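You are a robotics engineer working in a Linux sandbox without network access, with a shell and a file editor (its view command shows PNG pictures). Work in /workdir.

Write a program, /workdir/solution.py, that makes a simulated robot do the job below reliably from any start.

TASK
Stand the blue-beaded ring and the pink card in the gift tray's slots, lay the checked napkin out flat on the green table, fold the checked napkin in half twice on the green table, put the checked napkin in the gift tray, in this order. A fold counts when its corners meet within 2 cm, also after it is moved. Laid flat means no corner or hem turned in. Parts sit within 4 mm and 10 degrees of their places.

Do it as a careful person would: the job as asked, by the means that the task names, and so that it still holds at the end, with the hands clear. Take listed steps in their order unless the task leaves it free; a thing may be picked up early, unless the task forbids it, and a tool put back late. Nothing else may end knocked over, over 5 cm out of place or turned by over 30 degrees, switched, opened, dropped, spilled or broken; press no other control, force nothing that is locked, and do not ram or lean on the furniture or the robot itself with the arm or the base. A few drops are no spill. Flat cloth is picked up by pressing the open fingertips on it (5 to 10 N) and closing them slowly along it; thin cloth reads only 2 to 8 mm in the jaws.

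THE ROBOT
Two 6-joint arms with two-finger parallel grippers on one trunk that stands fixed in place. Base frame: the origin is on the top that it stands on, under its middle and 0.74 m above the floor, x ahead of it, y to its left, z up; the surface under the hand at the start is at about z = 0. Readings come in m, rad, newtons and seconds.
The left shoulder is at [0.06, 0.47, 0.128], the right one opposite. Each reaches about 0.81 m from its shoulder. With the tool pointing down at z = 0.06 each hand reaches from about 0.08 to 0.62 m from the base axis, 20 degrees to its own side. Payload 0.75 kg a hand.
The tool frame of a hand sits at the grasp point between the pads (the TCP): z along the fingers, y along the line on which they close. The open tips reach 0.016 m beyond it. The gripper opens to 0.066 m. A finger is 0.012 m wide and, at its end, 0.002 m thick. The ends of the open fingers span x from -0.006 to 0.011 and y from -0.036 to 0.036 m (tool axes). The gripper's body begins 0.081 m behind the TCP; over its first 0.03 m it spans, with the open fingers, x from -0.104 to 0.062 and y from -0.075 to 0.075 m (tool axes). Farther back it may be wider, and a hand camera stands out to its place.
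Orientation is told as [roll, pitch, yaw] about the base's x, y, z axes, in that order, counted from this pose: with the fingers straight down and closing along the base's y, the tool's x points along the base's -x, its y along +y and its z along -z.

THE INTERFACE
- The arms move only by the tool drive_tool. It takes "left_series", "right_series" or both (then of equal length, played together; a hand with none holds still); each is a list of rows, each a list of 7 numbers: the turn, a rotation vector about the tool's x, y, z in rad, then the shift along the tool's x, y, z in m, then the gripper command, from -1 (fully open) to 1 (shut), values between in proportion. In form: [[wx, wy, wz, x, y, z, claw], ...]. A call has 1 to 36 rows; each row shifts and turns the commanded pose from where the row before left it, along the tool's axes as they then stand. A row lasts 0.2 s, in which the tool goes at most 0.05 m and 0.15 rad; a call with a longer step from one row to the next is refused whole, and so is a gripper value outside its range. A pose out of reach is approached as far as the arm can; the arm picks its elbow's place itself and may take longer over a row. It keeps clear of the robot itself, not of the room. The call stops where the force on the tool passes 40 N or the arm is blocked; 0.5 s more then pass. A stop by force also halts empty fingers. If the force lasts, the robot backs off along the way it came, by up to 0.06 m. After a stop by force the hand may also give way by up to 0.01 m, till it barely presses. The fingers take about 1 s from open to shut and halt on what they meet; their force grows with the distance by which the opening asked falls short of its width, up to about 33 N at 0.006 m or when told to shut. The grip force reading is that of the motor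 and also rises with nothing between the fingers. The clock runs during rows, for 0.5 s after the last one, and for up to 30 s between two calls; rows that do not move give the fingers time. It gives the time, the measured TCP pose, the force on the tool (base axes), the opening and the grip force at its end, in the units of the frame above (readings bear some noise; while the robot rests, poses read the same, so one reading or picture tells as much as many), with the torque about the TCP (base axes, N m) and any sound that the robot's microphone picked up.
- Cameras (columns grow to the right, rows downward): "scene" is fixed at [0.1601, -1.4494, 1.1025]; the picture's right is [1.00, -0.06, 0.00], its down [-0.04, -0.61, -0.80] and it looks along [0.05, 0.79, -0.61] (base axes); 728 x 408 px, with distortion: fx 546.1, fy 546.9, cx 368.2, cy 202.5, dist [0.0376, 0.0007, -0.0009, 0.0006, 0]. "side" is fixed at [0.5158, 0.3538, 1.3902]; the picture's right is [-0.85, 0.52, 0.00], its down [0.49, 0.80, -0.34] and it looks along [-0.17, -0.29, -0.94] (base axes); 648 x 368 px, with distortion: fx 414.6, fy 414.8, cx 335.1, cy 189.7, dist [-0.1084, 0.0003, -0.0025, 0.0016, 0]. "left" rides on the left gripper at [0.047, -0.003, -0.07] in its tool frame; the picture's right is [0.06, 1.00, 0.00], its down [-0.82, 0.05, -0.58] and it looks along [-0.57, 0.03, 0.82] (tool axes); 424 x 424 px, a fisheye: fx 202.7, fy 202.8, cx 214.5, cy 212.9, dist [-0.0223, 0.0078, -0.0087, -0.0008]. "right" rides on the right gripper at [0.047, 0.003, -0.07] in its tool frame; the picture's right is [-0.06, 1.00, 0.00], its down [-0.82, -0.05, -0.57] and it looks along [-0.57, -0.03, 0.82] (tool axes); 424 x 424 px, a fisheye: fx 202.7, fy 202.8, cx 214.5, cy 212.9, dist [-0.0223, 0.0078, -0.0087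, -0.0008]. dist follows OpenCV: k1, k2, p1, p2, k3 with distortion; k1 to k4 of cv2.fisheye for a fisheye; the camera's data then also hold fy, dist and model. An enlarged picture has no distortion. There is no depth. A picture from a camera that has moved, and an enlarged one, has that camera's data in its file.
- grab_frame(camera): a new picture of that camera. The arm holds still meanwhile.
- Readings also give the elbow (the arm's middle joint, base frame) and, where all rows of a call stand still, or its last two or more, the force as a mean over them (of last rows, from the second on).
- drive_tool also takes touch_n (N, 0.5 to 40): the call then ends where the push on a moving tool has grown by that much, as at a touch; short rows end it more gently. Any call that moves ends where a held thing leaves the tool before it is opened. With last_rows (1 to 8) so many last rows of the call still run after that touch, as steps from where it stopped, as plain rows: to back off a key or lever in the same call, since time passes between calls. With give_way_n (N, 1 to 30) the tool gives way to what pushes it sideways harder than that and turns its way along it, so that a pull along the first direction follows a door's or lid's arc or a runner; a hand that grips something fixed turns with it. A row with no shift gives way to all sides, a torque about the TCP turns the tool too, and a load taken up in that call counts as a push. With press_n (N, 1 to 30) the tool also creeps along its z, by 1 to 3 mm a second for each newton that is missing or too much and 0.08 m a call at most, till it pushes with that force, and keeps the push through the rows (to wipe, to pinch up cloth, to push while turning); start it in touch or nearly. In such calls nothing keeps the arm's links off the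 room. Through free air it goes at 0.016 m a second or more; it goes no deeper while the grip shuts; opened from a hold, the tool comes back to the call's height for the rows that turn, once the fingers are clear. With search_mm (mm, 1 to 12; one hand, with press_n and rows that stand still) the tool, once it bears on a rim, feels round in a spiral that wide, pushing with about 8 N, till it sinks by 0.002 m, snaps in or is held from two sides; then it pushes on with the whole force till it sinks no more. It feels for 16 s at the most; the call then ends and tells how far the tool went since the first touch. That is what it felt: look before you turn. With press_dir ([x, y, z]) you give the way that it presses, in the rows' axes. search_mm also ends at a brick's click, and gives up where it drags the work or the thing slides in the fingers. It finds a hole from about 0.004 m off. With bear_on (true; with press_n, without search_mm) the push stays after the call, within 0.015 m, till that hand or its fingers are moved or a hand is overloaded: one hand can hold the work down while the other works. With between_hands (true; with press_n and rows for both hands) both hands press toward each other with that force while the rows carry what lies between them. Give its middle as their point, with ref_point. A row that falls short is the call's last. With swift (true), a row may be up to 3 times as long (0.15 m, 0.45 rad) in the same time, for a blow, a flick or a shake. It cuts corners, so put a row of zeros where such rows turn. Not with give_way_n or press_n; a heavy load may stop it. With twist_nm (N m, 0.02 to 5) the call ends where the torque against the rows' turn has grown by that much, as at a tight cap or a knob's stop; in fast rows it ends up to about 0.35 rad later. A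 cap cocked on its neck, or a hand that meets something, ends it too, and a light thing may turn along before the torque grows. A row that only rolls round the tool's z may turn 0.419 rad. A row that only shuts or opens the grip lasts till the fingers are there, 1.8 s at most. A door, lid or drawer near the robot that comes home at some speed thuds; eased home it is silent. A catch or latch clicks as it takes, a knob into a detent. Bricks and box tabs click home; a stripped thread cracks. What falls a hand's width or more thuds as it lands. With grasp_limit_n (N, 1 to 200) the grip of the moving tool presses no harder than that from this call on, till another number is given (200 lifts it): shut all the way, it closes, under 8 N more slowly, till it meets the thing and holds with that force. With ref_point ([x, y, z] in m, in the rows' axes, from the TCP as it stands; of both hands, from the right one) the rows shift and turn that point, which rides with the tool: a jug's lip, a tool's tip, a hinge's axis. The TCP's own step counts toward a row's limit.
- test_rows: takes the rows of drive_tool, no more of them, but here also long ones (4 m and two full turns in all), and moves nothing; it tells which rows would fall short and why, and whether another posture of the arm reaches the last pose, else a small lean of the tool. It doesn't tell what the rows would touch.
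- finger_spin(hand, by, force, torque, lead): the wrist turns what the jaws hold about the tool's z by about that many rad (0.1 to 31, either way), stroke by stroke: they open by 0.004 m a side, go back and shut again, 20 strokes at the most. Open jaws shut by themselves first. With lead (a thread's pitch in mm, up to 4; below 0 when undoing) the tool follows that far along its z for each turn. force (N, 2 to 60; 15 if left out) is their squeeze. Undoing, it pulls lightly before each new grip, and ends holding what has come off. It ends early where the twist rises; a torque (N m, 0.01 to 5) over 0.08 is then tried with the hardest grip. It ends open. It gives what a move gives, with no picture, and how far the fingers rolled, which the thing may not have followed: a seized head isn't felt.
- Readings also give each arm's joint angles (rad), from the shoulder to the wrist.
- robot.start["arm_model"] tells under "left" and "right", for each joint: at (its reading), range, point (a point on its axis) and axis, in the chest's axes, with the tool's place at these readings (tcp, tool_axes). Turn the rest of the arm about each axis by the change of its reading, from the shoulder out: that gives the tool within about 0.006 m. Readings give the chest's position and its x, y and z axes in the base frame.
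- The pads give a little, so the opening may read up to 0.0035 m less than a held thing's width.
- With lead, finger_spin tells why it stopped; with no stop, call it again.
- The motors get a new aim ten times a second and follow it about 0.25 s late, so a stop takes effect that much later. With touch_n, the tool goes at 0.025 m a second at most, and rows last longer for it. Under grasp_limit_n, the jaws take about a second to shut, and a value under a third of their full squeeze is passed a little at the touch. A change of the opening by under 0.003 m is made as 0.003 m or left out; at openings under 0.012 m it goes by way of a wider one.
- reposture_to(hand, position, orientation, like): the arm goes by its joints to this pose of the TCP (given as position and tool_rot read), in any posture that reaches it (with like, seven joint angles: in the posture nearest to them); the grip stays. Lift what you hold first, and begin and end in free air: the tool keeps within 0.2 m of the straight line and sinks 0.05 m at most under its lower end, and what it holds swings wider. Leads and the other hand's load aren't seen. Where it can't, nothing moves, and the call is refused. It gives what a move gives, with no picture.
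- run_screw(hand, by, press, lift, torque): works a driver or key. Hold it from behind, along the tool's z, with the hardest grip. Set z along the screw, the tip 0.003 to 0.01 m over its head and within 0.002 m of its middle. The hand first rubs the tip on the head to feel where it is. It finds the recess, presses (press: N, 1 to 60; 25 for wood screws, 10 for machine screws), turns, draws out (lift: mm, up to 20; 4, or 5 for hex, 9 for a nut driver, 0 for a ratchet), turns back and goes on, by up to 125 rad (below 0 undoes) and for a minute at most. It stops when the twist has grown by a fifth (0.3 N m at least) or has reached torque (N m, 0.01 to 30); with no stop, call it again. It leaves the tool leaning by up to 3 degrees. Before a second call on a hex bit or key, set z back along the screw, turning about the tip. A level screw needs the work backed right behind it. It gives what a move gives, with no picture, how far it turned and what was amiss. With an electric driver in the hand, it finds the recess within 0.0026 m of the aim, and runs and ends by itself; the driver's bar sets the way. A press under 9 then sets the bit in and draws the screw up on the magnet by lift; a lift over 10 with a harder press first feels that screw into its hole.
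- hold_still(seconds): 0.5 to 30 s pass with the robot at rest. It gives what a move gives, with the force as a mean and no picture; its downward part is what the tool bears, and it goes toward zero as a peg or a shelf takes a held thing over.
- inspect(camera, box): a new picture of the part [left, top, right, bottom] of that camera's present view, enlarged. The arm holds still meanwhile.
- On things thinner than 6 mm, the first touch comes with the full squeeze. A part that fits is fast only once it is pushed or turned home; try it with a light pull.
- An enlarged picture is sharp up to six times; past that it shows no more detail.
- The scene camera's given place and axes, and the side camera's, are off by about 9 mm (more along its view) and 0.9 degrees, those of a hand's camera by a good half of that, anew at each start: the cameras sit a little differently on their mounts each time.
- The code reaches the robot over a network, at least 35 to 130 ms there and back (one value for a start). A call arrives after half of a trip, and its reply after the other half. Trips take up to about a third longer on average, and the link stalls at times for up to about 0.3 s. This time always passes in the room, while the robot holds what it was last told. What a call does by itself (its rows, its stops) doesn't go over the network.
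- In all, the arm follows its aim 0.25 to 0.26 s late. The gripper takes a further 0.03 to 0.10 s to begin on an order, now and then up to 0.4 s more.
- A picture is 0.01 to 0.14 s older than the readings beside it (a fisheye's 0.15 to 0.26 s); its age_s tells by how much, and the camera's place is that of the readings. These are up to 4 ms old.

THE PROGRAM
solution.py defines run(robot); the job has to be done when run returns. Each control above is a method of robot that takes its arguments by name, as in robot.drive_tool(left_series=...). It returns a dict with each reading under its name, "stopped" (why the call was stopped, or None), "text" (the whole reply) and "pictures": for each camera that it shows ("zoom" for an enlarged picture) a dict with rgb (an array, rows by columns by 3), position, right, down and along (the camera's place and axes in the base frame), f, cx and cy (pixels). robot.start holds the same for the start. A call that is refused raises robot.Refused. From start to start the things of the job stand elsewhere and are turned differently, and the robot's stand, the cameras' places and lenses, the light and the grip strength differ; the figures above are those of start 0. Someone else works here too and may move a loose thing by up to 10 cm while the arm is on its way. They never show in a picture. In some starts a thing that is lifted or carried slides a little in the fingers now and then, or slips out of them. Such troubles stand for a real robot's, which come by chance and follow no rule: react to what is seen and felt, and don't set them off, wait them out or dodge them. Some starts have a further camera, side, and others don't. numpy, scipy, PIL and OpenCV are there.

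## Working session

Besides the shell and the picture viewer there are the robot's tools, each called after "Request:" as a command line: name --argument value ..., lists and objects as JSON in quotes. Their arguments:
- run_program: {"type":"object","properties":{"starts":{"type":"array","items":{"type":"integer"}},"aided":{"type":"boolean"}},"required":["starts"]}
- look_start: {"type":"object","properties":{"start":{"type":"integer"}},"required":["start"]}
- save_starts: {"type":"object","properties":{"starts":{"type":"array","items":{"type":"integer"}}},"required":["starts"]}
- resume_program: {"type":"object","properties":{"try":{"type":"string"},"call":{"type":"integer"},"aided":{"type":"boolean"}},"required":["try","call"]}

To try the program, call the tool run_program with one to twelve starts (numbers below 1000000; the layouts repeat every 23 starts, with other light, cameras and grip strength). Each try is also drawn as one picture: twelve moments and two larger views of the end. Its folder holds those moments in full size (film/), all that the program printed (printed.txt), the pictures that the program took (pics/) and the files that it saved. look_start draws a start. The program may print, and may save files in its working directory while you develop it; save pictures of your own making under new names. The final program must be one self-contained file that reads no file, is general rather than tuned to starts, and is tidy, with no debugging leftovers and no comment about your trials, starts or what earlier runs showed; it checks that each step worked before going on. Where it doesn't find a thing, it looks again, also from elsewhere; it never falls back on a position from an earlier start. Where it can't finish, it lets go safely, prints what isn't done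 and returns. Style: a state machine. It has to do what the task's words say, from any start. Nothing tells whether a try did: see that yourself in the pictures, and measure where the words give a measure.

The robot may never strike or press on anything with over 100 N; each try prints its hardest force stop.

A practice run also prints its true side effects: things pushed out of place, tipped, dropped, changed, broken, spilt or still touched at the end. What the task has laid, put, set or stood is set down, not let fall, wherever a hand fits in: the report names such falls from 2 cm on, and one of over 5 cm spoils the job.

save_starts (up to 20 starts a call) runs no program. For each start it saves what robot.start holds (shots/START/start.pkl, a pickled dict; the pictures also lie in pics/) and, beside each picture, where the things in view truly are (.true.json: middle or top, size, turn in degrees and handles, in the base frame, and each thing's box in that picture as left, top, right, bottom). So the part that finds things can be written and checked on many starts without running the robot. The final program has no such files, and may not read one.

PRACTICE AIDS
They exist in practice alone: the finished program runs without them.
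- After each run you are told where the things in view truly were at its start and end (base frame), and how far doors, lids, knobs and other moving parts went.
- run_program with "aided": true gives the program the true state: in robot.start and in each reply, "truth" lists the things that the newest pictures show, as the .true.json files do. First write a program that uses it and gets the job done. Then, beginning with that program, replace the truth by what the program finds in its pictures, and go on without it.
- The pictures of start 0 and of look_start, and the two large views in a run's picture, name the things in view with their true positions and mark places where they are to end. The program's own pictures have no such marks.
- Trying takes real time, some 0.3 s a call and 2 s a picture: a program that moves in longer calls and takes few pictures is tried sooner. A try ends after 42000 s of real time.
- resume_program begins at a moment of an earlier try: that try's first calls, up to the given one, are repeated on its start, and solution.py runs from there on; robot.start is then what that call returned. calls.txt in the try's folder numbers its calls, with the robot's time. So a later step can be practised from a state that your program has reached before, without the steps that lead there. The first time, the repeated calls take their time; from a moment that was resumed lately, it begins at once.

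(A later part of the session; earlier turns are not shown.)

View /workdir/pics/m.png

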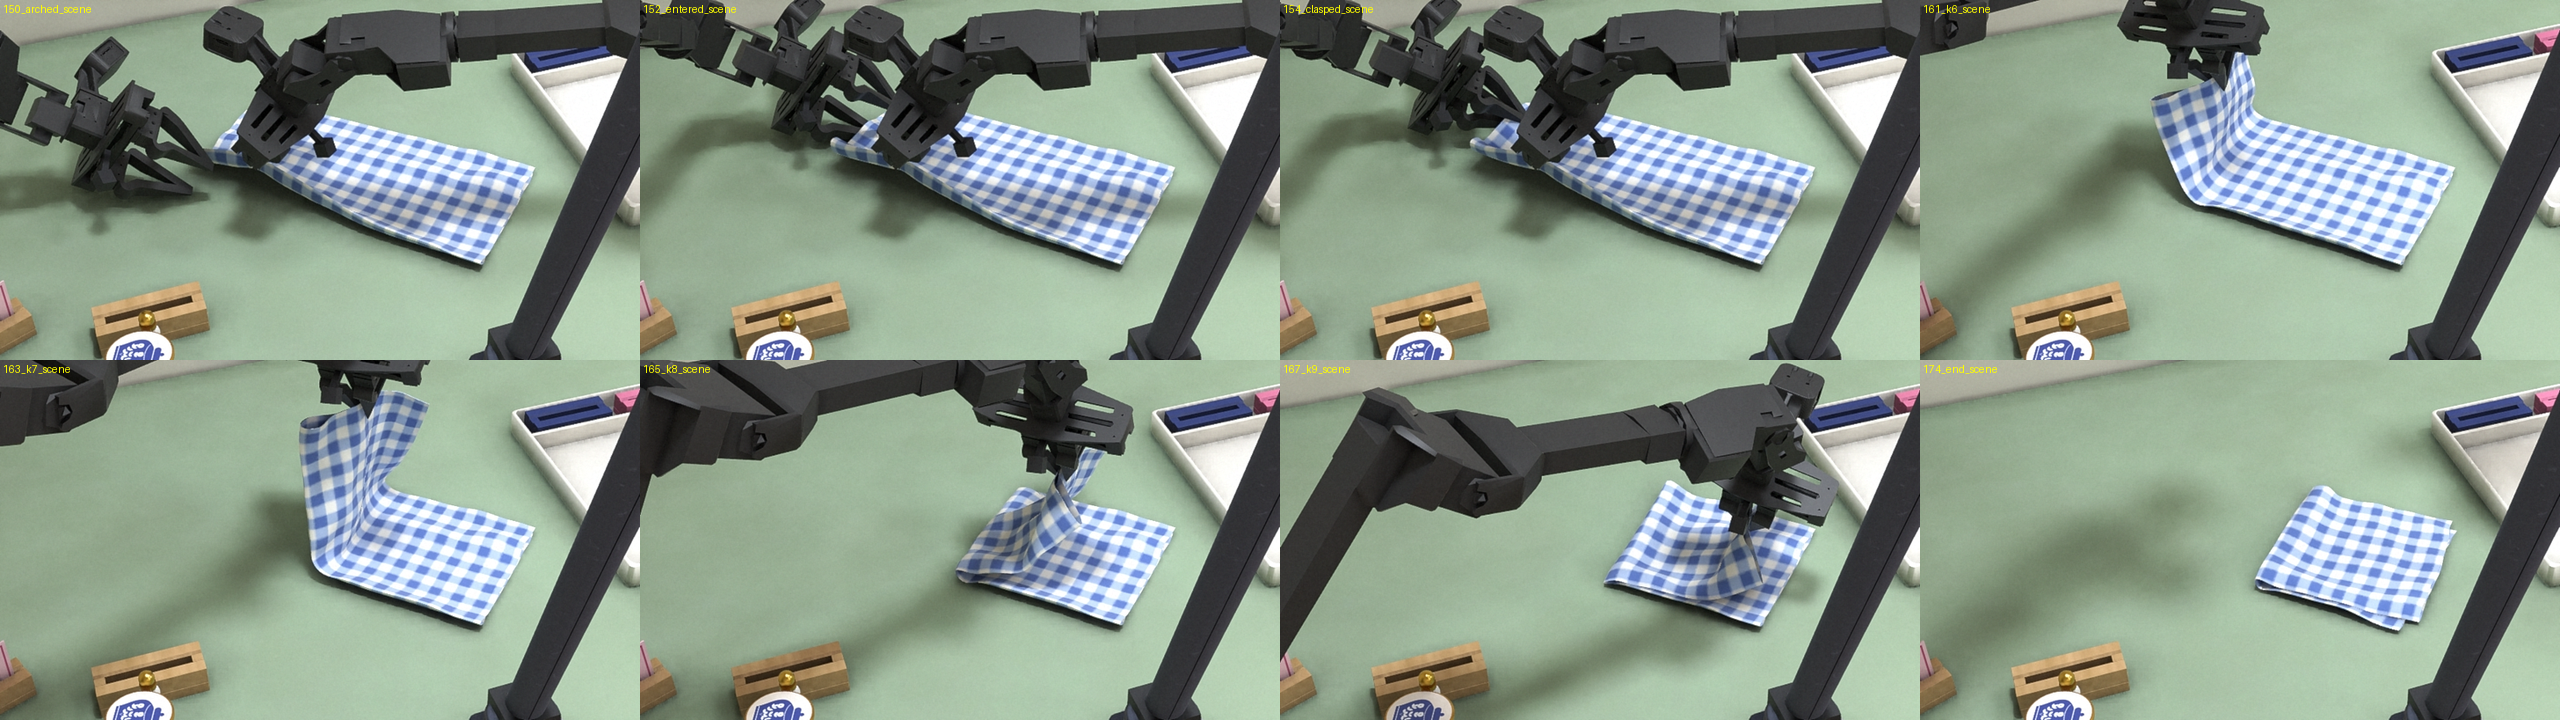

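```bash
cd /workdir; for f in runs/059*/out.txt runs/062_start{47,49,53,54,55,56,57}/out.txt; do echo "-- $f"; sed -n '/second_fold/,$p' $f | grep -E "==|NAP|place_napkin:|stow_napkin:" | grep -v inspect_nap | sed 's/area.*folds//' | cut -c1-120 | head -9; done
```

```text
-- runs/059_start6/out.txt
139 t216 == second_fold
 168 NAP  (2, None) | open 0.26 top 24 worst 23 [386  91   6] [365  87   1] [382  85   1] [388  90   1]
168 t264 == place_napkin
 179 NAP  (2, None) | open 0.25 top 27 worst 22 [225  54   4] [227  34   1] [230  50   1] [226  56   1]
179 t282 == stow_napkin
 201 NAP  (None, 2) | open 0.25 top 39 worst 16 [ 217 -244    9] [ 222 -231    7] [ 223 -231    6] [ 220 -247    6]
201 t317 == block_back
-- runs/062_start47/out.txt
407 t731 == second_fold
 436 NAP  (None, None) | open 0.30 top 29 pairs 15 36 [427   1   4] [396 -17   1] [382  67  18] [382  70   3] cuts [ 4 6
-- runs/062_start49/out.txt
257 t457 == second_fold
 287 NAP  (None, None) | open 0.28 top 21 worst 57 [352 109   4] [393  70   4] [392  83   1] [383  82   1] cuts [ 2  5  
287 t507 == flatten
 305 NAP  (None, None) | open 0.26 top 30 pairs 41 47 [391 -76   1] [429 -61   1] [489 117  12] [522  85   1] cuts [ 6 1
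305 t540 == flatten
 325 NAP  (None, None) | open 0.26 top 37 pairs 42 49 [429 -77   1] [469 -63   1] [512 107   5] [536  64   1] cuts [14 1
325 t582 == flatten
 340 NAP  (None, None) | open 0.26 top 43 cuts [ 9 13 43 12]
340 t612 == flatten
-- runs/062_start53/out.txt
260 t460 == second_fold
 291 NAP  (None, None) | open 0.31 top 23 pairs 21 37 [414  67   1] [394  74   1] [354 122   1] [380  96   1] cuts [ 7  
291 t510 == flatten
 307 NAP  (None, None) | open 0.51 top 34 cuts [ 9 17 43  3]
307 t553 == flatten
 330 NAP  (None, None) | open 0.95 top 26 cuts [ 7 28  7  6]
330 t596 == flatten
 350 NAP  (None, None) | open 0.95 top 24 cuts [19 10  4  1]
350 t636 == flatten
-- runs/062_start54/out.txt
260 t433 == second_fold
 291 NAP  (None, None) | open 0.31 top 30 cuts [ 4 72  1  4]
291 t481 == flatten
 309 NAP  (None, None) | open 0.55 top 31 cuts [ 5 32  4 13]
309 t522 == flatten
 330 NAP  (None, None) | open 0.87 top 36 cuts [19  6 19  3]
330 t561 == flatten
 338 NAP  (None, None) | open 0.87 top 36 cuts [19  7 19  2]
338 t575 == flatten
-- runs/062_start55/out.txt
285 t487 == second_fold
 315 NAP  (None, None) | open 0.29 top 21 worst 56 [372  67   5] [367  94   4] [396  46   1] [390  58   1] cuts [ 5  8 1
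315 t536 == flatten
 332 NAP  (None, None) | open 0.29 top 21 worst 58 [357  75  15] [362 109   4] [392  60   1] [389  71   1] cuts [ 5  7 1
332 t566 == flatten
 349 NAP  (None, None) | open 0.37 top 29 cuts [31 69  1  6]
349 t603 == flatten
 367 NAP  (None, None) | open 0.55 top 35 cuts [ 4  4 13  3]
367 t645 == flatten
-- runs/062_start56/out.txt
260 t472 == second_fold
 290 NAP  (None, None) | open 0.33 top 32 pairs 17 48 [428 -70   7] [380 -72   1] [382  72  15] [372  75   2] cuts [ 4 5
290 t520 == flatten
 306 NAP  (None, None) | open 0.32 top 34 cuts [10 29 44 46]
306 t561 == flatten
 323 NAP  (None, None) | open 0.41 top 33 cuts [10 10 12 34]
323 t597 == flatten
 342 NAP  (None, None) | open 0.82 top 33 cuts [17  8 21  7]
342 t634 == flatten
-- runs/062_start57/out.txt
318 t574 == second_fold
 348 NAP  (None, None) | open 0.28 top 29 cuts [16 40 20  3]
348 t622 == flatten
 366 NAP  (None, None) | open 0.29 top 49 cuts [16 36 14 23]
366 t671 == flatten
 385 NAP  (None, None) | open 0.55 top 30 cuts [ 6  8 27  4]
385 t711 == flatten
 404 NAP  (None, None) | open 0.69 top 35 cuts [17 20  7 14]
404 t754 == flatten
```

```bash
cd /workdir; cat src/h_parts.py
```

```text
from g_cloth import *

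# ---------------------------------------------------------------------------- handling the rigid things

FOOT = 0.078                    # length of the ring's and the card's lower edge
SLOT_LIP, SLOT_FLOOR = 0.025, 0.013

# A hand's pose in a thing's frame, with the opening beforehand and the width that is held.
Grasp = namedtuple("Grasp", "awkward pose opening width")
# A thing's place in the room, its shape, its height with all on it, its edges, how it may lie, and its grasps.
Item = namedtuple("Item", "place shape top edges spread grasps")
# A thing in a hand: its name, its frame in the hand's, balls round it, and the grasp.
Cargo = namedtuple("Cargo", "name held balls grasp")


def grasps_across(height, depths, opening, width, offsets=(0.0,), askews=(0.0,)):
    """Grasps that close across a thing's length at a height, with the fingertips so much deeper; handiest first."""
    grasps = []
    for lean, depth, offset, askew, turn in itertools.product(np.arange(-12, 13) * 0.075, depths, offsets, askews, (0, np.pi)):
        R = attitude(turn + askew, lean)
        if offset * R[0, 2] < 0.015:
            awkward = 4 * lean ** 2 + 0.5 * lean + 4 * abs(askew) + 40 * abs(offset) + 80 * (depths[0] - depth)
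            grasps.append(Grasp(awkward, Pose(offset * X + height * Z + depth * R[:, 2], R), opening, width))
    return sorted(grasps, key=lambda grasp: grasp.awkward)


def grasps_of_posts():
    """Grasps of the two large beads of either post, from aslant, that pass under the medallion."""
    grasps = []
    for rank, (outward, lean) in enumerate(np.radians([(45, 50), (40, 46), (40, 56), (55, 53)])):
        for side, face, turn in itertools.product((1, -1), (1, -1), (0, np.pi)):
            toward = -face * (np.pi / 2 + side * outward)
            R = attitude(toward + turn, lean, toward)
            grasps.append(Grasp(0.3 * rank + 0.1 * turn, Pose([side * 0.035, 0, 0.042] + 0.005 * R[:, 2], R), 0.028, 0.018))
    return sorted(grasps, key=lambda grasp: grasp.awkward)


def fallen_ring_edges(picture, camera):
    return bead_edges(picture, camera) + ring_edges(picture, camera)[:int(camera[2] > RING.top + 0.02)]


STAND_GRASPS = grasps_across(0.017, [0.008], 0.044, 0.031, offsets=(0.0, 0.03, -0.03))
ITEMS = {"ring": Item("ring", RING, RING.top, ring_edges, STANDING,
                      grasps_across(0.0625, [0.026, 0.012], OPEN, 0.058, askews=(0, 0.25, -0.25, 0.45, -0.45))),
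         "fallen ring": Item("ring", RING._replace(size=(0.088, 0.08)), 0.06, fallen_ring_edges, LOOSE, grasps_of_posts()),
         "cornered ring": Item("ring", RING, RING.top, ring_edges, STANDING, grasps_of_posts()),
         "card": Item("stand", STAND, CARD_TOP, wood_edges(STAND), STANDING,
                      grasps_across(0.05, [0.018, 0.006], 0.02, 0.001, offsets=(0.0, 0.025, -0.025))),
         "full stand": Item("stand", STAND, CARD_TOP, wood_edges(STAND), STANDING, STAND_GRASPS),
         "stand": Item("stand", STAND, STAND.top, wood_edges(STAND), STANDING, STAND_GRASPS),
         "block": Item("block", BLOCK, BLOCK.top, wood_edges(BLOCK), STANDING,
                       grasps_across(0.018, [0.008], 0.052, 0.037, offsets=(0.0, 0.03, -0.03)))}


def look_at(body, arm, target, toward, distance=0.17):
    """A list with a picture of the table round a point, the fingers leaning about toward a bearing; or an empty one."""
    poses, costs = [], []
    for lean, way, turn in itertools.product((0.1, 0.4, 0.7), np.arange(0, 6, np.pi / 4), (0, 1.2, -1.2)):
        R = attitude(bearing(target - arm.shoulder) + turn, lean, way)
        poses.append(Pose(at_height(target, 0.04) - R @ [arm.mount.p[0], 0, distance], R))
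        costs.append(3 * norm(lean * heading(way) - 0.35 * heading(toward)))
    for choice in body.ranked(arm, poses, costs)[:4]:
        try:
            body.travel(body.alone(arm, choice.q), widths=None if arm.cargo else {arm: OPEN})
            return [body.look(arm)]
        except NoWay:
            continue
    return []


def find_tray(body, tray):
    """The tray's x, y and yaw, from looks at where it was and round there."""
    pictures = []
    for shift, toward in ((0 * X, 0.0), (0 * X, 2.5), (0.08 * Y, -1.5), (-0.08 * Y, 1.0), (0.08 * X, 0.5)):
        pictures += look_at(body, body.right, at_height(tray, 0) + shift, toward, 0.24)
        for guess in (tray, guess_tray(pictures)) if len(pictures) > 1 else ():
            seen, agreeing = (None, 0) if guess is None else fit_tray(pictures, guess)
            LOG('tray', seen, agreeing)
            if agreeing > 0.4:
                return seen
    raise Unseen("the tray is nowhere to be seen")


def spot(room, name, pictures, centre, side):
    """A thing's frame in a square round a point, as these pictures show it; or None."""
    if name == "fallen ring":
        return spot_fallen_ring(pictures, room)
    search, item = Search(pictures, room, centre, side), ITEMS[name]
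    if name == "ring":
        box = search.ring()
    elif name in ("card", "full stand"):
        box = search.stand()
    else:
        box = search.empty(item.shape, [box for key, box in room.boxes.items() if key in {"stand", "block"} - {item.place}])
    return box and frame_of(box)


def has_fallen(frame):
    return frame.R[2, 2] < 0.9


def note_place(room, name, frame):
    item = ITEMS["fallen ring" if name.endswith("ring") and has_fallen(frame) else name.replace("fallen ", "")]
    middle = frame.p + frame.R[:, 2] * item.shape.top / 2
    room.frames[item.place] = frame
    room.boxes[item.place] = Box(at_height(middle, 0), bearing(frame.R[:, 0]), item.shape.size, item.top + max(frame.p[2], 0))


def nearest_arm(body, point):
    return min(body.arms, key=lambda arm: norm(point - arm.shoulder))


def confirm(body, name, frame):
    """A thing's frame as a look from close by shows it, or None if it isn't about there."""
    arm = nearest_arm(body, frame.p)
    if not look_at(body, arm, frame.p, bearing(frame.p - arm.shoulder), 0.14):
        return frame
    seen = measure(body, arm, name, frame, (0.01, 0.01, 0.008, 0.05, 0.08, 0.1) if name.endswith("ring") else None)
    if seen is None or has_fallen(seen) or box_distance(body.room.boxes["slots"], at_height(seen.p, 0)) < 0:
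        return seen
    return level(seen, 0.0)


def find(body, name, near):
    """Find a thing by looking round a point in widening circles."""
    room, pictures = body.room, []
    places = [near + radius * heading(angle) for radius, angles in ((0, (0, 0)), (0.12, (0, 2, 4)), (0.3, range(6)))
              for angle in angles]
    for k, place in enumerate(place for place in places if room.on_table(place) > 0.03):
        arm = nearest_arm(body, place)
        pictures += look_at(body, arm, place, bearing(place - arm.shoulder) + 1.5 * (-1) ** k)
        for kind in [name] + ["fallen ring"] * (name == "ring") if len(pictures) > 1 else ():
            frame = spot(room, kind, pictures, near, 0.4 if k < 4 else 0.8)
            frame = frame and confirm(body, kind, frame)
            if frame and name != "ring" and ITEMS[name].place in room.frames:
                frame = max(both_ways(frame), key=lambda way: way.R[:, 0] @ room.frames[ITEMS[name].place].R[:, 0])
            if frame:
                return note_place(room, name, frame)
    raise Unseen(f"the {name} is nowhere to be seen")


def level(frame, z):
    return Pose(at_height(frame.p, z), rot(bearing(frame.R[:, 0]) * Z))


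def both_ways(frame, lift=0.0):
    return [compose(frame, Pose(lift * Z, rot(turn * Z))) for turn in (0, np.pi)]


def best_fit(picture, frame, edges, spread, slides=False):
    """Like refine; for a thing that may have slid in the fingers, also from where it may have slid to."""
    best = refine(picture, frame, edges, spread)
    for x, z in itertools.product((0, 0.012, -0.012), (-0.006, -0.02)) if slides else ():
        if best[1] < 0.7:
            best = max(best, refine(picture, shifted(frame, frame.R @ [x, 0, z]), edges, spread), key=lambda fit: fit[1])
    return best


def measure(body, arm, name, frame, spread=None):
    """A thing's frame as a close look shows it, or None if it isn't about there."""
    item = ITEMS[name]
    picture = body.zoom(arm, frame.p + frame.R[:, 2] * (item.top - 0.02 if name == "fallen ring" else item.shape.top - 0.01), 0.065)
    seen, agreeing = best_fit(picture, frame, item.edges, spread or item.spread, slides=arm.cargo is not None)
    LOG('fit', picture, name, seen, agreeing, frame)
    return seen if agreeing > (0.27 if name == "full stand" else 0.42) else None


def cargo_of(name, grasp, frame_in_hand):
    """A thing in the hand. The card is given by its stand's frame, and lies flat between the pads."""
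    held = frame_in_hand
    if name == "card":
        up, across = unit(held.R[:, 2] * [1, 0, 1]), np.sign(held.R[1, 1]) * Y
        held = Pose(held.p * [1, 0, 1] + CARD_FOOT * up, np.array([np.cross(across, up), across, up]).T)
    ring = name.endswith("ring")
    length, radius, foot = (0.092, 0.011, 0) if ring else (FOOT + 0.004, 0.008, 0) if name == "card" else (0.108, 0.018, -0.004)
    top = RING.top if ring else ITEMS[name].top
    balls = np.array([[x, 0, z, radius] for x in np.linspace(radius - length / 2, length / 2 - radius, 5)
                      for z in np.linspace(foot + radius, max(top - radius, foot + radius), 4)] + [[0, 0, 0.062, 0.03]] * ring)
    return Cargo(name, held, np.c_[held.p + balls[:, :3] @ held.R.T, balls[:, 3]], grasp)


def clear_of(name, frame, pose):
    """How far a hand has to draw back from a grasp till its fingertips are above the thing."""
    return (ITEMS[name].top + max(frame.p[2], 0) + 0.002 - pose.p[2]) / -pose.R[2, 2]


def plan_carry(body, arm, start, goals, gap=0.0, skip=()):
    """Joint angles that carry the cargo from a posture to one of these frames, as low as the way allows.

    Frames near the first one are preferred, and the hand has to be able to draw back from there."""
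    name, origin = arm.cargo.name, arm.pose_at(start)
    loose = [*skip, "napkin", "bed", "slots", ITEMS[name].place]
    ends = body.ranked(arm, [compose(goal, inverse(arm.cargo.held)) for goal in goals],
                       [100 * norm(goal.p - goals[0].p) for goal in goals], ["napkin", ITEMS[name].place])
    ends = [end for _, end, _ in ends[:20]
            if body.ranked(arm, [backed(end, clear_of(name, compose(end, arm.cargo.held), end) + 0.015)], skip=loose)]
    skip = [*skip] if name == "card" else [*skip, ITEMS[name].place]
    for rise, aside, end in itertools.product((0.016, 0.04, 0.065, 0.1), (0, 0.06, -0.06, 0.13, -0.13), ends[:5]):
        z = max(origin.p[2] + rise, end.p[2])
        first, last = Pose(at_height(origin.p, z), origin.R), Pose(at_height(end.p, z), end.R)
        middle = shifted(blend(first, last, 0.5), aside * np.cross(Z, unit(last.p - first.p)))
        try:
            up = body.plan({arm: [first]}, {arm: start}, 0.008, loose)[arm]
            if body.clearance({arm: up[-1]}, skip=skip) < gap:
                continue
            over = body.plan({arm: [middle, last]}, {arm: up[-1]}, 0.025, skip)[arm]
            if min(body.clearance({arm: q}, skip=skip) for q in over) > gap:
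                return up + over + body.plan({arm: [end]}, {arm: over[-1]}, 0.008, loose)[arm]
        except NoWay:
            continue
    raise NoWay(f"no free way to carry the {name}")


def choose_grasp(body, arm, name, goals):
    """The handiest grasp by which a hand can take a thing, and carry it to one of its goals if it has any; or None."""
    item, frame, width = ITEMS[name], body.room.frames[ITEMS[name].place], arm.width
    skip, choices = [item.place, "napkin", "bed"], []
    try:
        for grasp in item.grasps:
            pose, arm.width = compose(frame, grasp.pose), grasp.opening
            if sum(choice.cost < grasp.awkward for choice in choices) > 3 or pose.R[2, 2] > -0.55:
                continue
            here = [body.ranked(arm, [backed(pose, by)], skip=skip) for by in (0, clear_of(name, frame, pose) + 0.025)]
            there = all(here) and body.ranked(arm, [compose(goal, grasp.pose) for goal in goals or [frame]],
                                              [100 * norm(goal.p - goals[0].p) for goal in goals] or None, skip)
            if there:
                choices.append(Choice(grasp.awkward + here[0][0].cost + there[0].cost, grasp, here[0][0].q))
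        for _, grasp, q in sorted(choices, key=lambda choice: choice.cost)[:5]:
            arm.width, arm.cargo = grasp.width, cargo_of(name, grasp, inverse(grasp.pose))
            try:
                if not goals or plan_carry(body, arm, q, goals, 0.005, ["arms"]):
                    return grasp
            except NoWay:
                continue
        return None
    finally:
        arm.width, arm.cargo = width, None


def take(body, arm, name, grasp):
    """Close in on a thing, measuring it on the way, and grasp it."""
    item, room = ITEMS[name], body.room
    frame, skip = room.frames[item.place], [item.place, "napkin", "bed"]
    clear = clear_of(name, frame, compose(frame, grasp.pose))
    above = arm.solve(backed(compose(frame, grasp.pose), clear + 0.025))
    body.travel(body.alone(arm, above), widths={arm: grasp.opening})
    for stops, step in (([clear + 0.012, clear], 0.006), ([0.0], 0.008)):
        frame = measure(body, arm, name, frame)
        if frame is None:
            raise Trouble(f"the {name} is not where it was")
        note_place(room, name, frame)
        body.follow({arm: [backed(compose(frame, grasp.pose), by) for by in stops]}, step=step, rest=1, skip=skip)
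    LOG('at', arm, compose(inverse(compose(frame, grasp.pose)), arm.pose))
    body.grip({arm: max(grasp.width - 0.016, 0.0)})
    LOG('gripped', arm)
    frame = -0.009 < arm.gap - grasp.width < 0.002 and measure(body, arm, name, frame, LOOSE if item.place == "ring" else None)
    if not frame:
        body.grip({arm: grasp.opening})
        body.move({arm: backed(arm.aim, clear + 0.025)}, step=0.015, skip=skip)
        raise Trouble(f"the grasp of the {name} missed")
    note_place(room, "stand" if name == "card" else name, frame)
    room.homes.setdefault(item.place, level(frame, 0.0))
    arm.cargo = cargo_of(name, grasp._replace(width=arm.gap), compose(inverse(arm.pose), frame))


def check_cargo(body, arm):
    """Measure anew how the cargo sits in the hand."""
    name, held, _, grasp = arm.cargo
    seen = measure(body, arm, name, compose(arm.pose, held), LOOSE)
    if seen is None:
        raise Trouble(f"the {name} is not in the hand as it was grasped")
    arm.cargo = cargo_of(name, grasp, compose(inverse(arm.pose), seen))


def carry(body, arm, goals):
    plan = plan_carry(body, arm, arm.goal, goals)
    if arm.cargo.name != "card":
        body.room.boxes.pop(ITEMS[arm.cargo.name].place, None)
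    body.run({arm: plan}, rest=1)


def let_go(body, arm):
    """Open the jaws, draw back and note where the cargo stands; returns its frame.

    The ring tips over easily, so the open jaws are first centred over its foot."""
    name, held, _, grasp = arm.cargo
    frame, skip = compose(arm.pose, held), [ITEMS[name].place, "napkin", "bed", "slots"]
    arm.cargo = None
    if name != "card":
        note_place(body.room, name, frame)
    body.grip({arm: grasp.opening}, pace=0.004)
    arm.push = np.zeros(3)
    seen = name == "ring" and measure(body, arm, name, frame, LOOSE)
    if seen:
        frame, across = seen, arm.pose.R[:, 1]
        off = (seen.p + RIM[0, 2] * Z - arm.pose.p) @ across
        LOG('centre', off)
        body.settle({arm: shifted(arm.pose, off * across)}, 0.0012, 2, skip)
    body.move({arm: backed(arm.aim, clear_of(name.replace("fallen ", ""), frame, arm.aim) + 0.025)},
              step=0.008, rest=1, skip=skip)
    return frame


def put_down(body, arm):
    """Stand the cargo on the table right below."""
    name, held = arm.cargo.name, arm.cargo.held
    frame = compose(arm.aim, held)
    body.follow({arm: [compose(level(frame, z), inverse(held)) for z in (0.008, 0.002)]},
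                step=0.004, free=False, skip=["napkin"])
    body.bear_down([arm], 3)
    LOG('down', arm, compose(arm.pose, held))
    note_place(body.room, name, level(let_go(body, arm), 0.0))


def bring(body, arm, name, goals):
    """Move a thing to one of its goals; tells whether this hand can."""
    if arm.cargo is None:
        grasp = choose_grasp(body, arm, name, goals)
        if grasp is None:
            return False
        take(body, arm, name, grasp)
    carry(body, arm, goals)
    check_cargo(body, arm)
    put_down(body, arm)
    return True


def nudge_path(body, arm, frame, push, inward):
    """Poses of the shut fingers, in the stand's frame, that push its end on one side of the middle; or None."""
    along, skip, starts, costs = np.sign(push) * X, ["stand", "napkin"], [], []
    for off, yaw, lean, aside in itertools.product((0.005, 0.0), (np.pi / 2, -np.pi / 2), (0.45, 0.6, 0.75), (0.7, 1.0, 1.6)):
        R = attitude(yaw, lean, bearing(along + aside * inward))
        leading = 0.005 * np.sign(R[:, 0] @ along) * R[:, 0]
        starts.append(compose(frame, Pose(0.012 * Z - (STAND.size[0] / 2 + 0.016) * along + off * inward - leading, R)))
        costs.append(-1000 * off)
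    for _, start, q in body.ranked(arm, starts, costs, skip):
        last = shifted(start, push * frame.R[:, 0])
        path = [backed(start, 0.09), start, shifted(last, 0.012 * frame.R @ along), last, backed(last, 0.09)]
        try:
            rows = body.plan({arm: path}, {arm: q}, 0.02, skip + ["arms"])[arm]
        except NoWay:
            continue
        if all(arm.margin(row) > 0.04 and body.room.clearance(arm.balls(row), skip=skip) > 0.003 for row in rows):
            return [compose(inverse(frame), pose) for pose in path]
    return None


def plan_nudge(body, arm):
    """The lengthwise push, veering from the arm's base, after which the stand is surest to be within a grasp."""
    room, frame, width, options = body.room, body.room.frames["stand"], arm.width, []
    inward = np.sign((arm.shoulder - frame.p) @ frame.R[:, 1]) * Y
    for push in (0.05, -0.05, 0.07, -0.07, 0.09, -0.09, 0.03, -0.03):
        outcomes = [compose(frame, Pose(0.9 * push * X - 0.01 * veer * abs(push) * inward, rot(-veer * push * inward[1] * Z)))
                    for veer in (0.0, 2.0, 4.0)]
        arm.width, graspable = 0.0, 0
        path = nudge_path(body, arm, frame, push, inward)
        for outcome in outcomes if path else ():
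            note_place(room, "full stand", outcome)
            corners = rectangle(outcome.p, bearing(outcome.R[:, 0]), STAND.size, 0.0)
            if room.distance(corners, ["stand", "napkin"]).min() > 0.005:
                graspable += choose_grasp(body, arm, "full stand", []) is not None
        options.append((graspable - 5 * abs(push), push, path))
        if graspable == 3:
            break
    arm.width = width
    note_place(room, "full stand", frame)
    merit, push, path = max(options, key=lambda option: option[0])
    if merit < 0:
        raise Trouble("the card is out of reach")
    return push, path


def nudge_stand(body, arm):
    """Push the stand out from beside an arm's base."""
    room = body.room
    note_place(room, "full stand", confirm(body, "full stand", room.frames["stand"]) or room.frames["stand"])
    push, path = plan_nudge(body, arm)
    body.travel(body.alone(arm, arm.solve(compose(room.frames["stand"], path[0]))), widths={arm: 0.0})
    frame = measure(body, arm, "full stand", room.frames["stand"])
    if frame is None:
        raise Trouble("the stand is not where it was")
    frame = level(frame, 0.0)
    room.homes.setdefault("stand", frame)
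    body.follow({arm: [compose(frame, pose) for pose in path]}, step=0.008, free=False, skip=["stand", "napkin"])
    note_place(room, "full stand", shifted(frame, push * frame.R[:, 0]))
    find(body, "full stand", room.frames["stand"].p)


def places_near(frame):
    """Frames just above the table, at this one and then a little off it."""
    return [shifted(frame, 0.012 * Z)] + [
        Pose(frame.p + radius * heading(angle) + 0.012 * Z, rot(turn * Z) @ frame.R)
        for radius, turn in ((0.012, 0), (0.024, 0), (0.028, 0.25), (0.028, -0.25), (0.034, 0), (0.038, 0.25), (0.038, -0.25))
        for angle in np.arange(8) * np.pi / 4]


def hand_over_places(room, name):
    """Frames just above free table between the hands."""
    places = [np.array([x, y, 0.0]) for x in (0.26, 0.21, 0.31, 0.36) for y in (-0.01, -0.06)]
    place = max(places, key=lambda p: min(room.distance(p, [ITEMS[name].place]), 0.12) - 0.1 * norm(p - places[0]))
    return [Pose(place + 0.012 * Z, rot(yaw * Z)) for yaw in np.arange(0, 6.2, np.pi / 4)]


def places_aside(room, frame):
    """Frames just above free table, near a block's and clear of the work with the napkin."""
    points = grid((0.3, 0.3), (0.6, 0.5), 0.0)[::10, ::10].reshape(-1, 3)
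    goals = []
    for turn in (0, np.pi / 4, -np.pi / 4, np.pi / 2):
        yaw = bearing(frame.R[:, 0]) + turn
        corners = points[:, None] + rectangle((0, 0), yaw, BLOCK.size, 0.0)
        corners = np.concatenate([corners, (corners + np.roll(corners, 1, 1)) / 2], 1)
        room_left = np.minimum(box_distance(WORK, corners) + 0.015, room.distance(corners, ["block"])).min(1)
        cost = norm(points - frame.p) + 10 * np.maximum(0.035 - room_left, 0) + 0.03 * abs(turn)
        goals += [(cost[i], Pose(points[i] + 0.012 * Z, rot(yaw * Z))) for i in np.argsort(cost)[:3]]
    return [goal for _, goal in sorted(goals, key=lambda goal: goal[0])]


# ---------------------------------------------------------------------------- the tray's slots


def insert(body, arm, slot):
    """Sweep one end of the cargo down into the slot and against the slot's end, right it and lower it.

    Tells whether it came to rest on the slot's floor; if not, it is lifted out again."""
    held = max(both_ways(arm.cargo.held), key=lambda way: (arm.pose.R @ way.R[:, 0]) @ slot.R[:, 0])

    def pose(along, z, tilt):
        corner = Pose(np.array([FOOT / 2 + along, 0, z]), rot(tilt * Y))
        return compose(compose(compose(slot, corner), Pose(-FOOT / 2 * X, np.eye(3))), inverse(held))

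    def state(tag):  # dev
        LOG('slot', arm, tag, compose(inverse(slot), compose(compose(arm.pose, held), Pose(FOOT / 2 * X, np.eye(3)))))

    skip, tilt, dip = ["slots", "bed", ITEMS[arm.cargo.name].place], 0.12, SLOT_LIP - 0.005
    body.follow({arm: [pose(-0.03, 0.042, tilt), pose(-0.026, 0.034, tilt)]}, step=0.005, rest=1, skip=skip)
    body.settle({arm: pose(-0.023, 0.033, tilt)}, tries=2, skip=skip)
    state('hover')  # dev
    body.follow({arm: [pose(-0.007, SLOT_LIP - 0.002, tilt), pose(0.0025, dip, tilt)]}, step=0.002, free=False, skip=skip)
    state('slid')  # dev
    body.follow({arm: [pose(0.0025, dip, t) for t in np.linspace(tilt, 0, 7)[1:]] + [pose(0.0025, dip - 0.003, 0.0)]},
                step=0.002, free=False, skip=skip)
    body.move({arm: pose(0.0, SLOT_FLOOR + 0.001, 0.0)}, step=0.002, free=False, skip=skip)
    body.bear_down([arm], 2)
    state('home')  # dev
    if compose(arm.pose, held).p[2] < (SLOT_FLOOR + SLOT_LIP) / 2:
        return True
    arm.push = np.zeros(3)
    body.move({arm: pose(0.0, 0.046, 0.0)}, step=0.005, rest=1, skip=skip)
    return False


def measure_slot(body, arm, name, slot):
    """The slot's frame as the hand that holds its part sees it."""
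    beside = at_height(slot.p - compose(arm.pose, arm.cargo.held).p, 0)
    picture = body.zoom(arm, slot.p + 0.03 * Z + beside, 0.05)
    seen, agreeing = refine(picture, slot, slot_edges(name), (0.005, 0.005, 0.001, 1e-4, 1e-4, 0.02), arm.load)
    LOG('fit', picture, 'slot', seen, agreeing, slot)
    if agreeing < 0.25:
        raise Trouble(f"the {name}'s slot is not where it was")
    return Pose(at_height(seen.p, 0), seen.R) if agreeing > 0.45 else slot


def slot_in(body, arm, name, slot):
    """Stand a part in its slot. Returns the slot's frame as seen, or None if this hand can't take the part."""
    if arm.cargo is None:
        grasp = choose_grasp(body, arm, name, both_ways(slot, 0.046))
        if grasp is None:
            return None
        take(body, arm, name, grasp)
    short = -0.03 * np.sign(arm.cargo.held.R[0, 0]) * X * (name == "ring")
    carry(body, arm, [compose(frame, Pose(short, np.eye(3))) for frame in both_ways(slot, 0.046)])
    if name == "ring":
        check_cargo(body, arm)
    slot = measure_slot(body, arm, name, slot)
    if not insert(body, arm, slot):
        raise Trouble(f"the {name} did not go home in its slot")
    let_go(body, arm)
    if name == "card":
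        body.room.boxes["card"] = Box(slot.p, bearing(slot.R[:, 0]), (FOOT, 0.01), SLOT_FLOOR + CARD_SIZE[1])
    return slot


def is_seated(frame, slot):
    middle = compose(inverse(slot), compose(frame, Pose(0.034 * Z, np.eye(3))))
    off = np.abs(middle.p - (SLOT_FLOOR + 0.034) * Z)
    return (off < [0.007, 0.006, 0.0055]).all() and min(abs(middle.R[0, 0]), middle.R[2, 2]) > 0.99


def card_in_slot(body, arm, slot):
    """The card's frame as seen from over the napkin's bed, or None if it isn't about in its slot."""
    across = np.cross(slot.R[:, 0], Z)
    choices = body.ranked(arm, [Pose(slot.p - 0.07 * across + 0.11 * Z, attitude(bearing(across), lean)) for lean in (0, 0.2, 0.4)])
    body.travel(body.alone(arm, choices[0].q), widths={arm: OPEN})
    picture = body.zoom(arm, slot.p + 0.05 * Z, 0.07)
    seen, agreeing = refine(picture, shifted(slot, SLOT_FLOOR * Z), card_edges, (0.005, 0.002, 0.005, 0.05, 0.08, 0.03))
    LOG('fit', picture, 'card', seen, agreeing, shifted(slot, SLOT_FLOOR * Z))
    return seen if agreeing > 0.45 else None


def retake_card(body, arm, seen):
    """Grasp the card that stands askew in its slot."""
    grasp, skip = ITEMS["card"].grasps[0], ["card", "slots"]
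    middle = compose(seen, Pose(0.032 * Z, np.eye(3))).p
    choices = body.ranked(arm, [Pose(middle, attitude(bearing(way.R[:, 0]))) for way in both_ways(seen)], skip=skip)
    if not choices:
        raise NoWay("the card is out of reach")
    body.travel(body.alone(arm, arm.solve(backed(choices[0].pose, 0.06))), widths={arm: grasp.opening})
    body.move({arm: choices[0].pose}, step=0.008, rest=1, skip=skip)
    body.grip({arm: 0.0})
    del body.room.boxes["card"]
    arm.cargo = cargo_of("card", grasp, compose(inverse(arm.pose), shifted(seen, -CARD_FOOT * seen.R[:, 2])))
```

```bash
cd /workdir; ls; wc -l src/*.py; cat solution.py; cat dev/build.py
```

```text
dev
mont.py
pics
runs
shots
show_truth.py
solution.py
src
start0
   136 src/a_head.py
   198 src/b_arm.py
   127 src/c_picture.py
   166 src/d_calib.py
   259 src/e_body.py
   186 src/f_map.py
   308 src/f_things.py
   588 src/g_cloth.py
   511 src/h_parts.py
   331 src/i_job.py
  2810 total
import sys; sys.path.insert(0,'/workdir/dev')
from clasp import *
@guarded
def run(robot):
    d,b,job=at_view(robot,'/workdir/runs/065_start6/v/139_top.pkl',1,heading(-0.78),'/workdir/runs/012_start6/fold0.pkl')
    L,R=b.arms; log0=HOOK[0]
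    def log(tag,*a):
        if tag=='page': print(tag,*a)
        if tag=='cloth' and d.truth:
            film(d,a[0],('scene',),[0.36,0.06,0.04],0.19)
            print(' ',d.n,a[0],mm(L.pose.p),L.gap,mm(R.pose.p),R.gap,'|',*map(mm,d.truth['checked napkin']['own_corners'])); return
        log0(tag,*a)
    HOOK[0]=log
    far,near=job.top.across(heading(-2.35)); u=unit(far-near); v=np.cross(Z,u); C=job.top.quad().corners
    corner,goal,spine=(C[norm(C-p).argmin()] for p in(near+0.085*v,far+0.085*v,near-0.085*v)); print(mm(corner),mm(goal))
    path,arch=plan_page(b,corner,goal,spine); clasp_hem(b,path,arch,unit(spine-corner)); b.travel({R:R.parked})
    for k in range(5,11):
        b.follow({L:path[k:k+1]},step=0.015,free=False)
        if k in(6,7,8,9): LOG('cloth','k%d'%k)
    b.grip({L:OPEN},pace=0.01); withdraw(b,[L])
    job.folds=2; job.napkin=far-0.085*u; HOOK[0]=lambda *a:None; job.inspect_napkin(); log('cloth','end'); report(d)
"""concatenate src into a single file"""
import re,sys
order='a_head b_arm c_picture d_calib e_body f_things f_map g_cloth h_parts i_job'.split()
out=[]
for name in order:
    lines=open(f'/workdir/src/{name}.py').read().split('\n'); skip=None; kept=[]
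    for l in lines:
        ind=len(l)-len(l.lstrip())
        if skip is not None:
            if l.strip()=='' or ind>skip: continue
            skip=None
        if re.match(r'from [a-z]_\w+ import \*',l) or l.strip().startswith('LOG('): continue
        if l.rstrip().endswith('# dev'):
            if l.strip().startswith('def '): skip=ind
            continue
        kept.append(l.rstrip())
    out.append('\n'.join(kept).strip('\n'))
text='\n\n\n'.join(out)+'\n'
text=re.sub(r'\n{4,}','\n\n\n',text)
assert 'LOG' not in text and '# dev' not in text
compile(text,'solution.py','exec')
open(sys.argv[1] if len(sys.argv)>1 else '/workdir/solution.py','w').write(text)
print(len(text.split('\n')),'lines')
```

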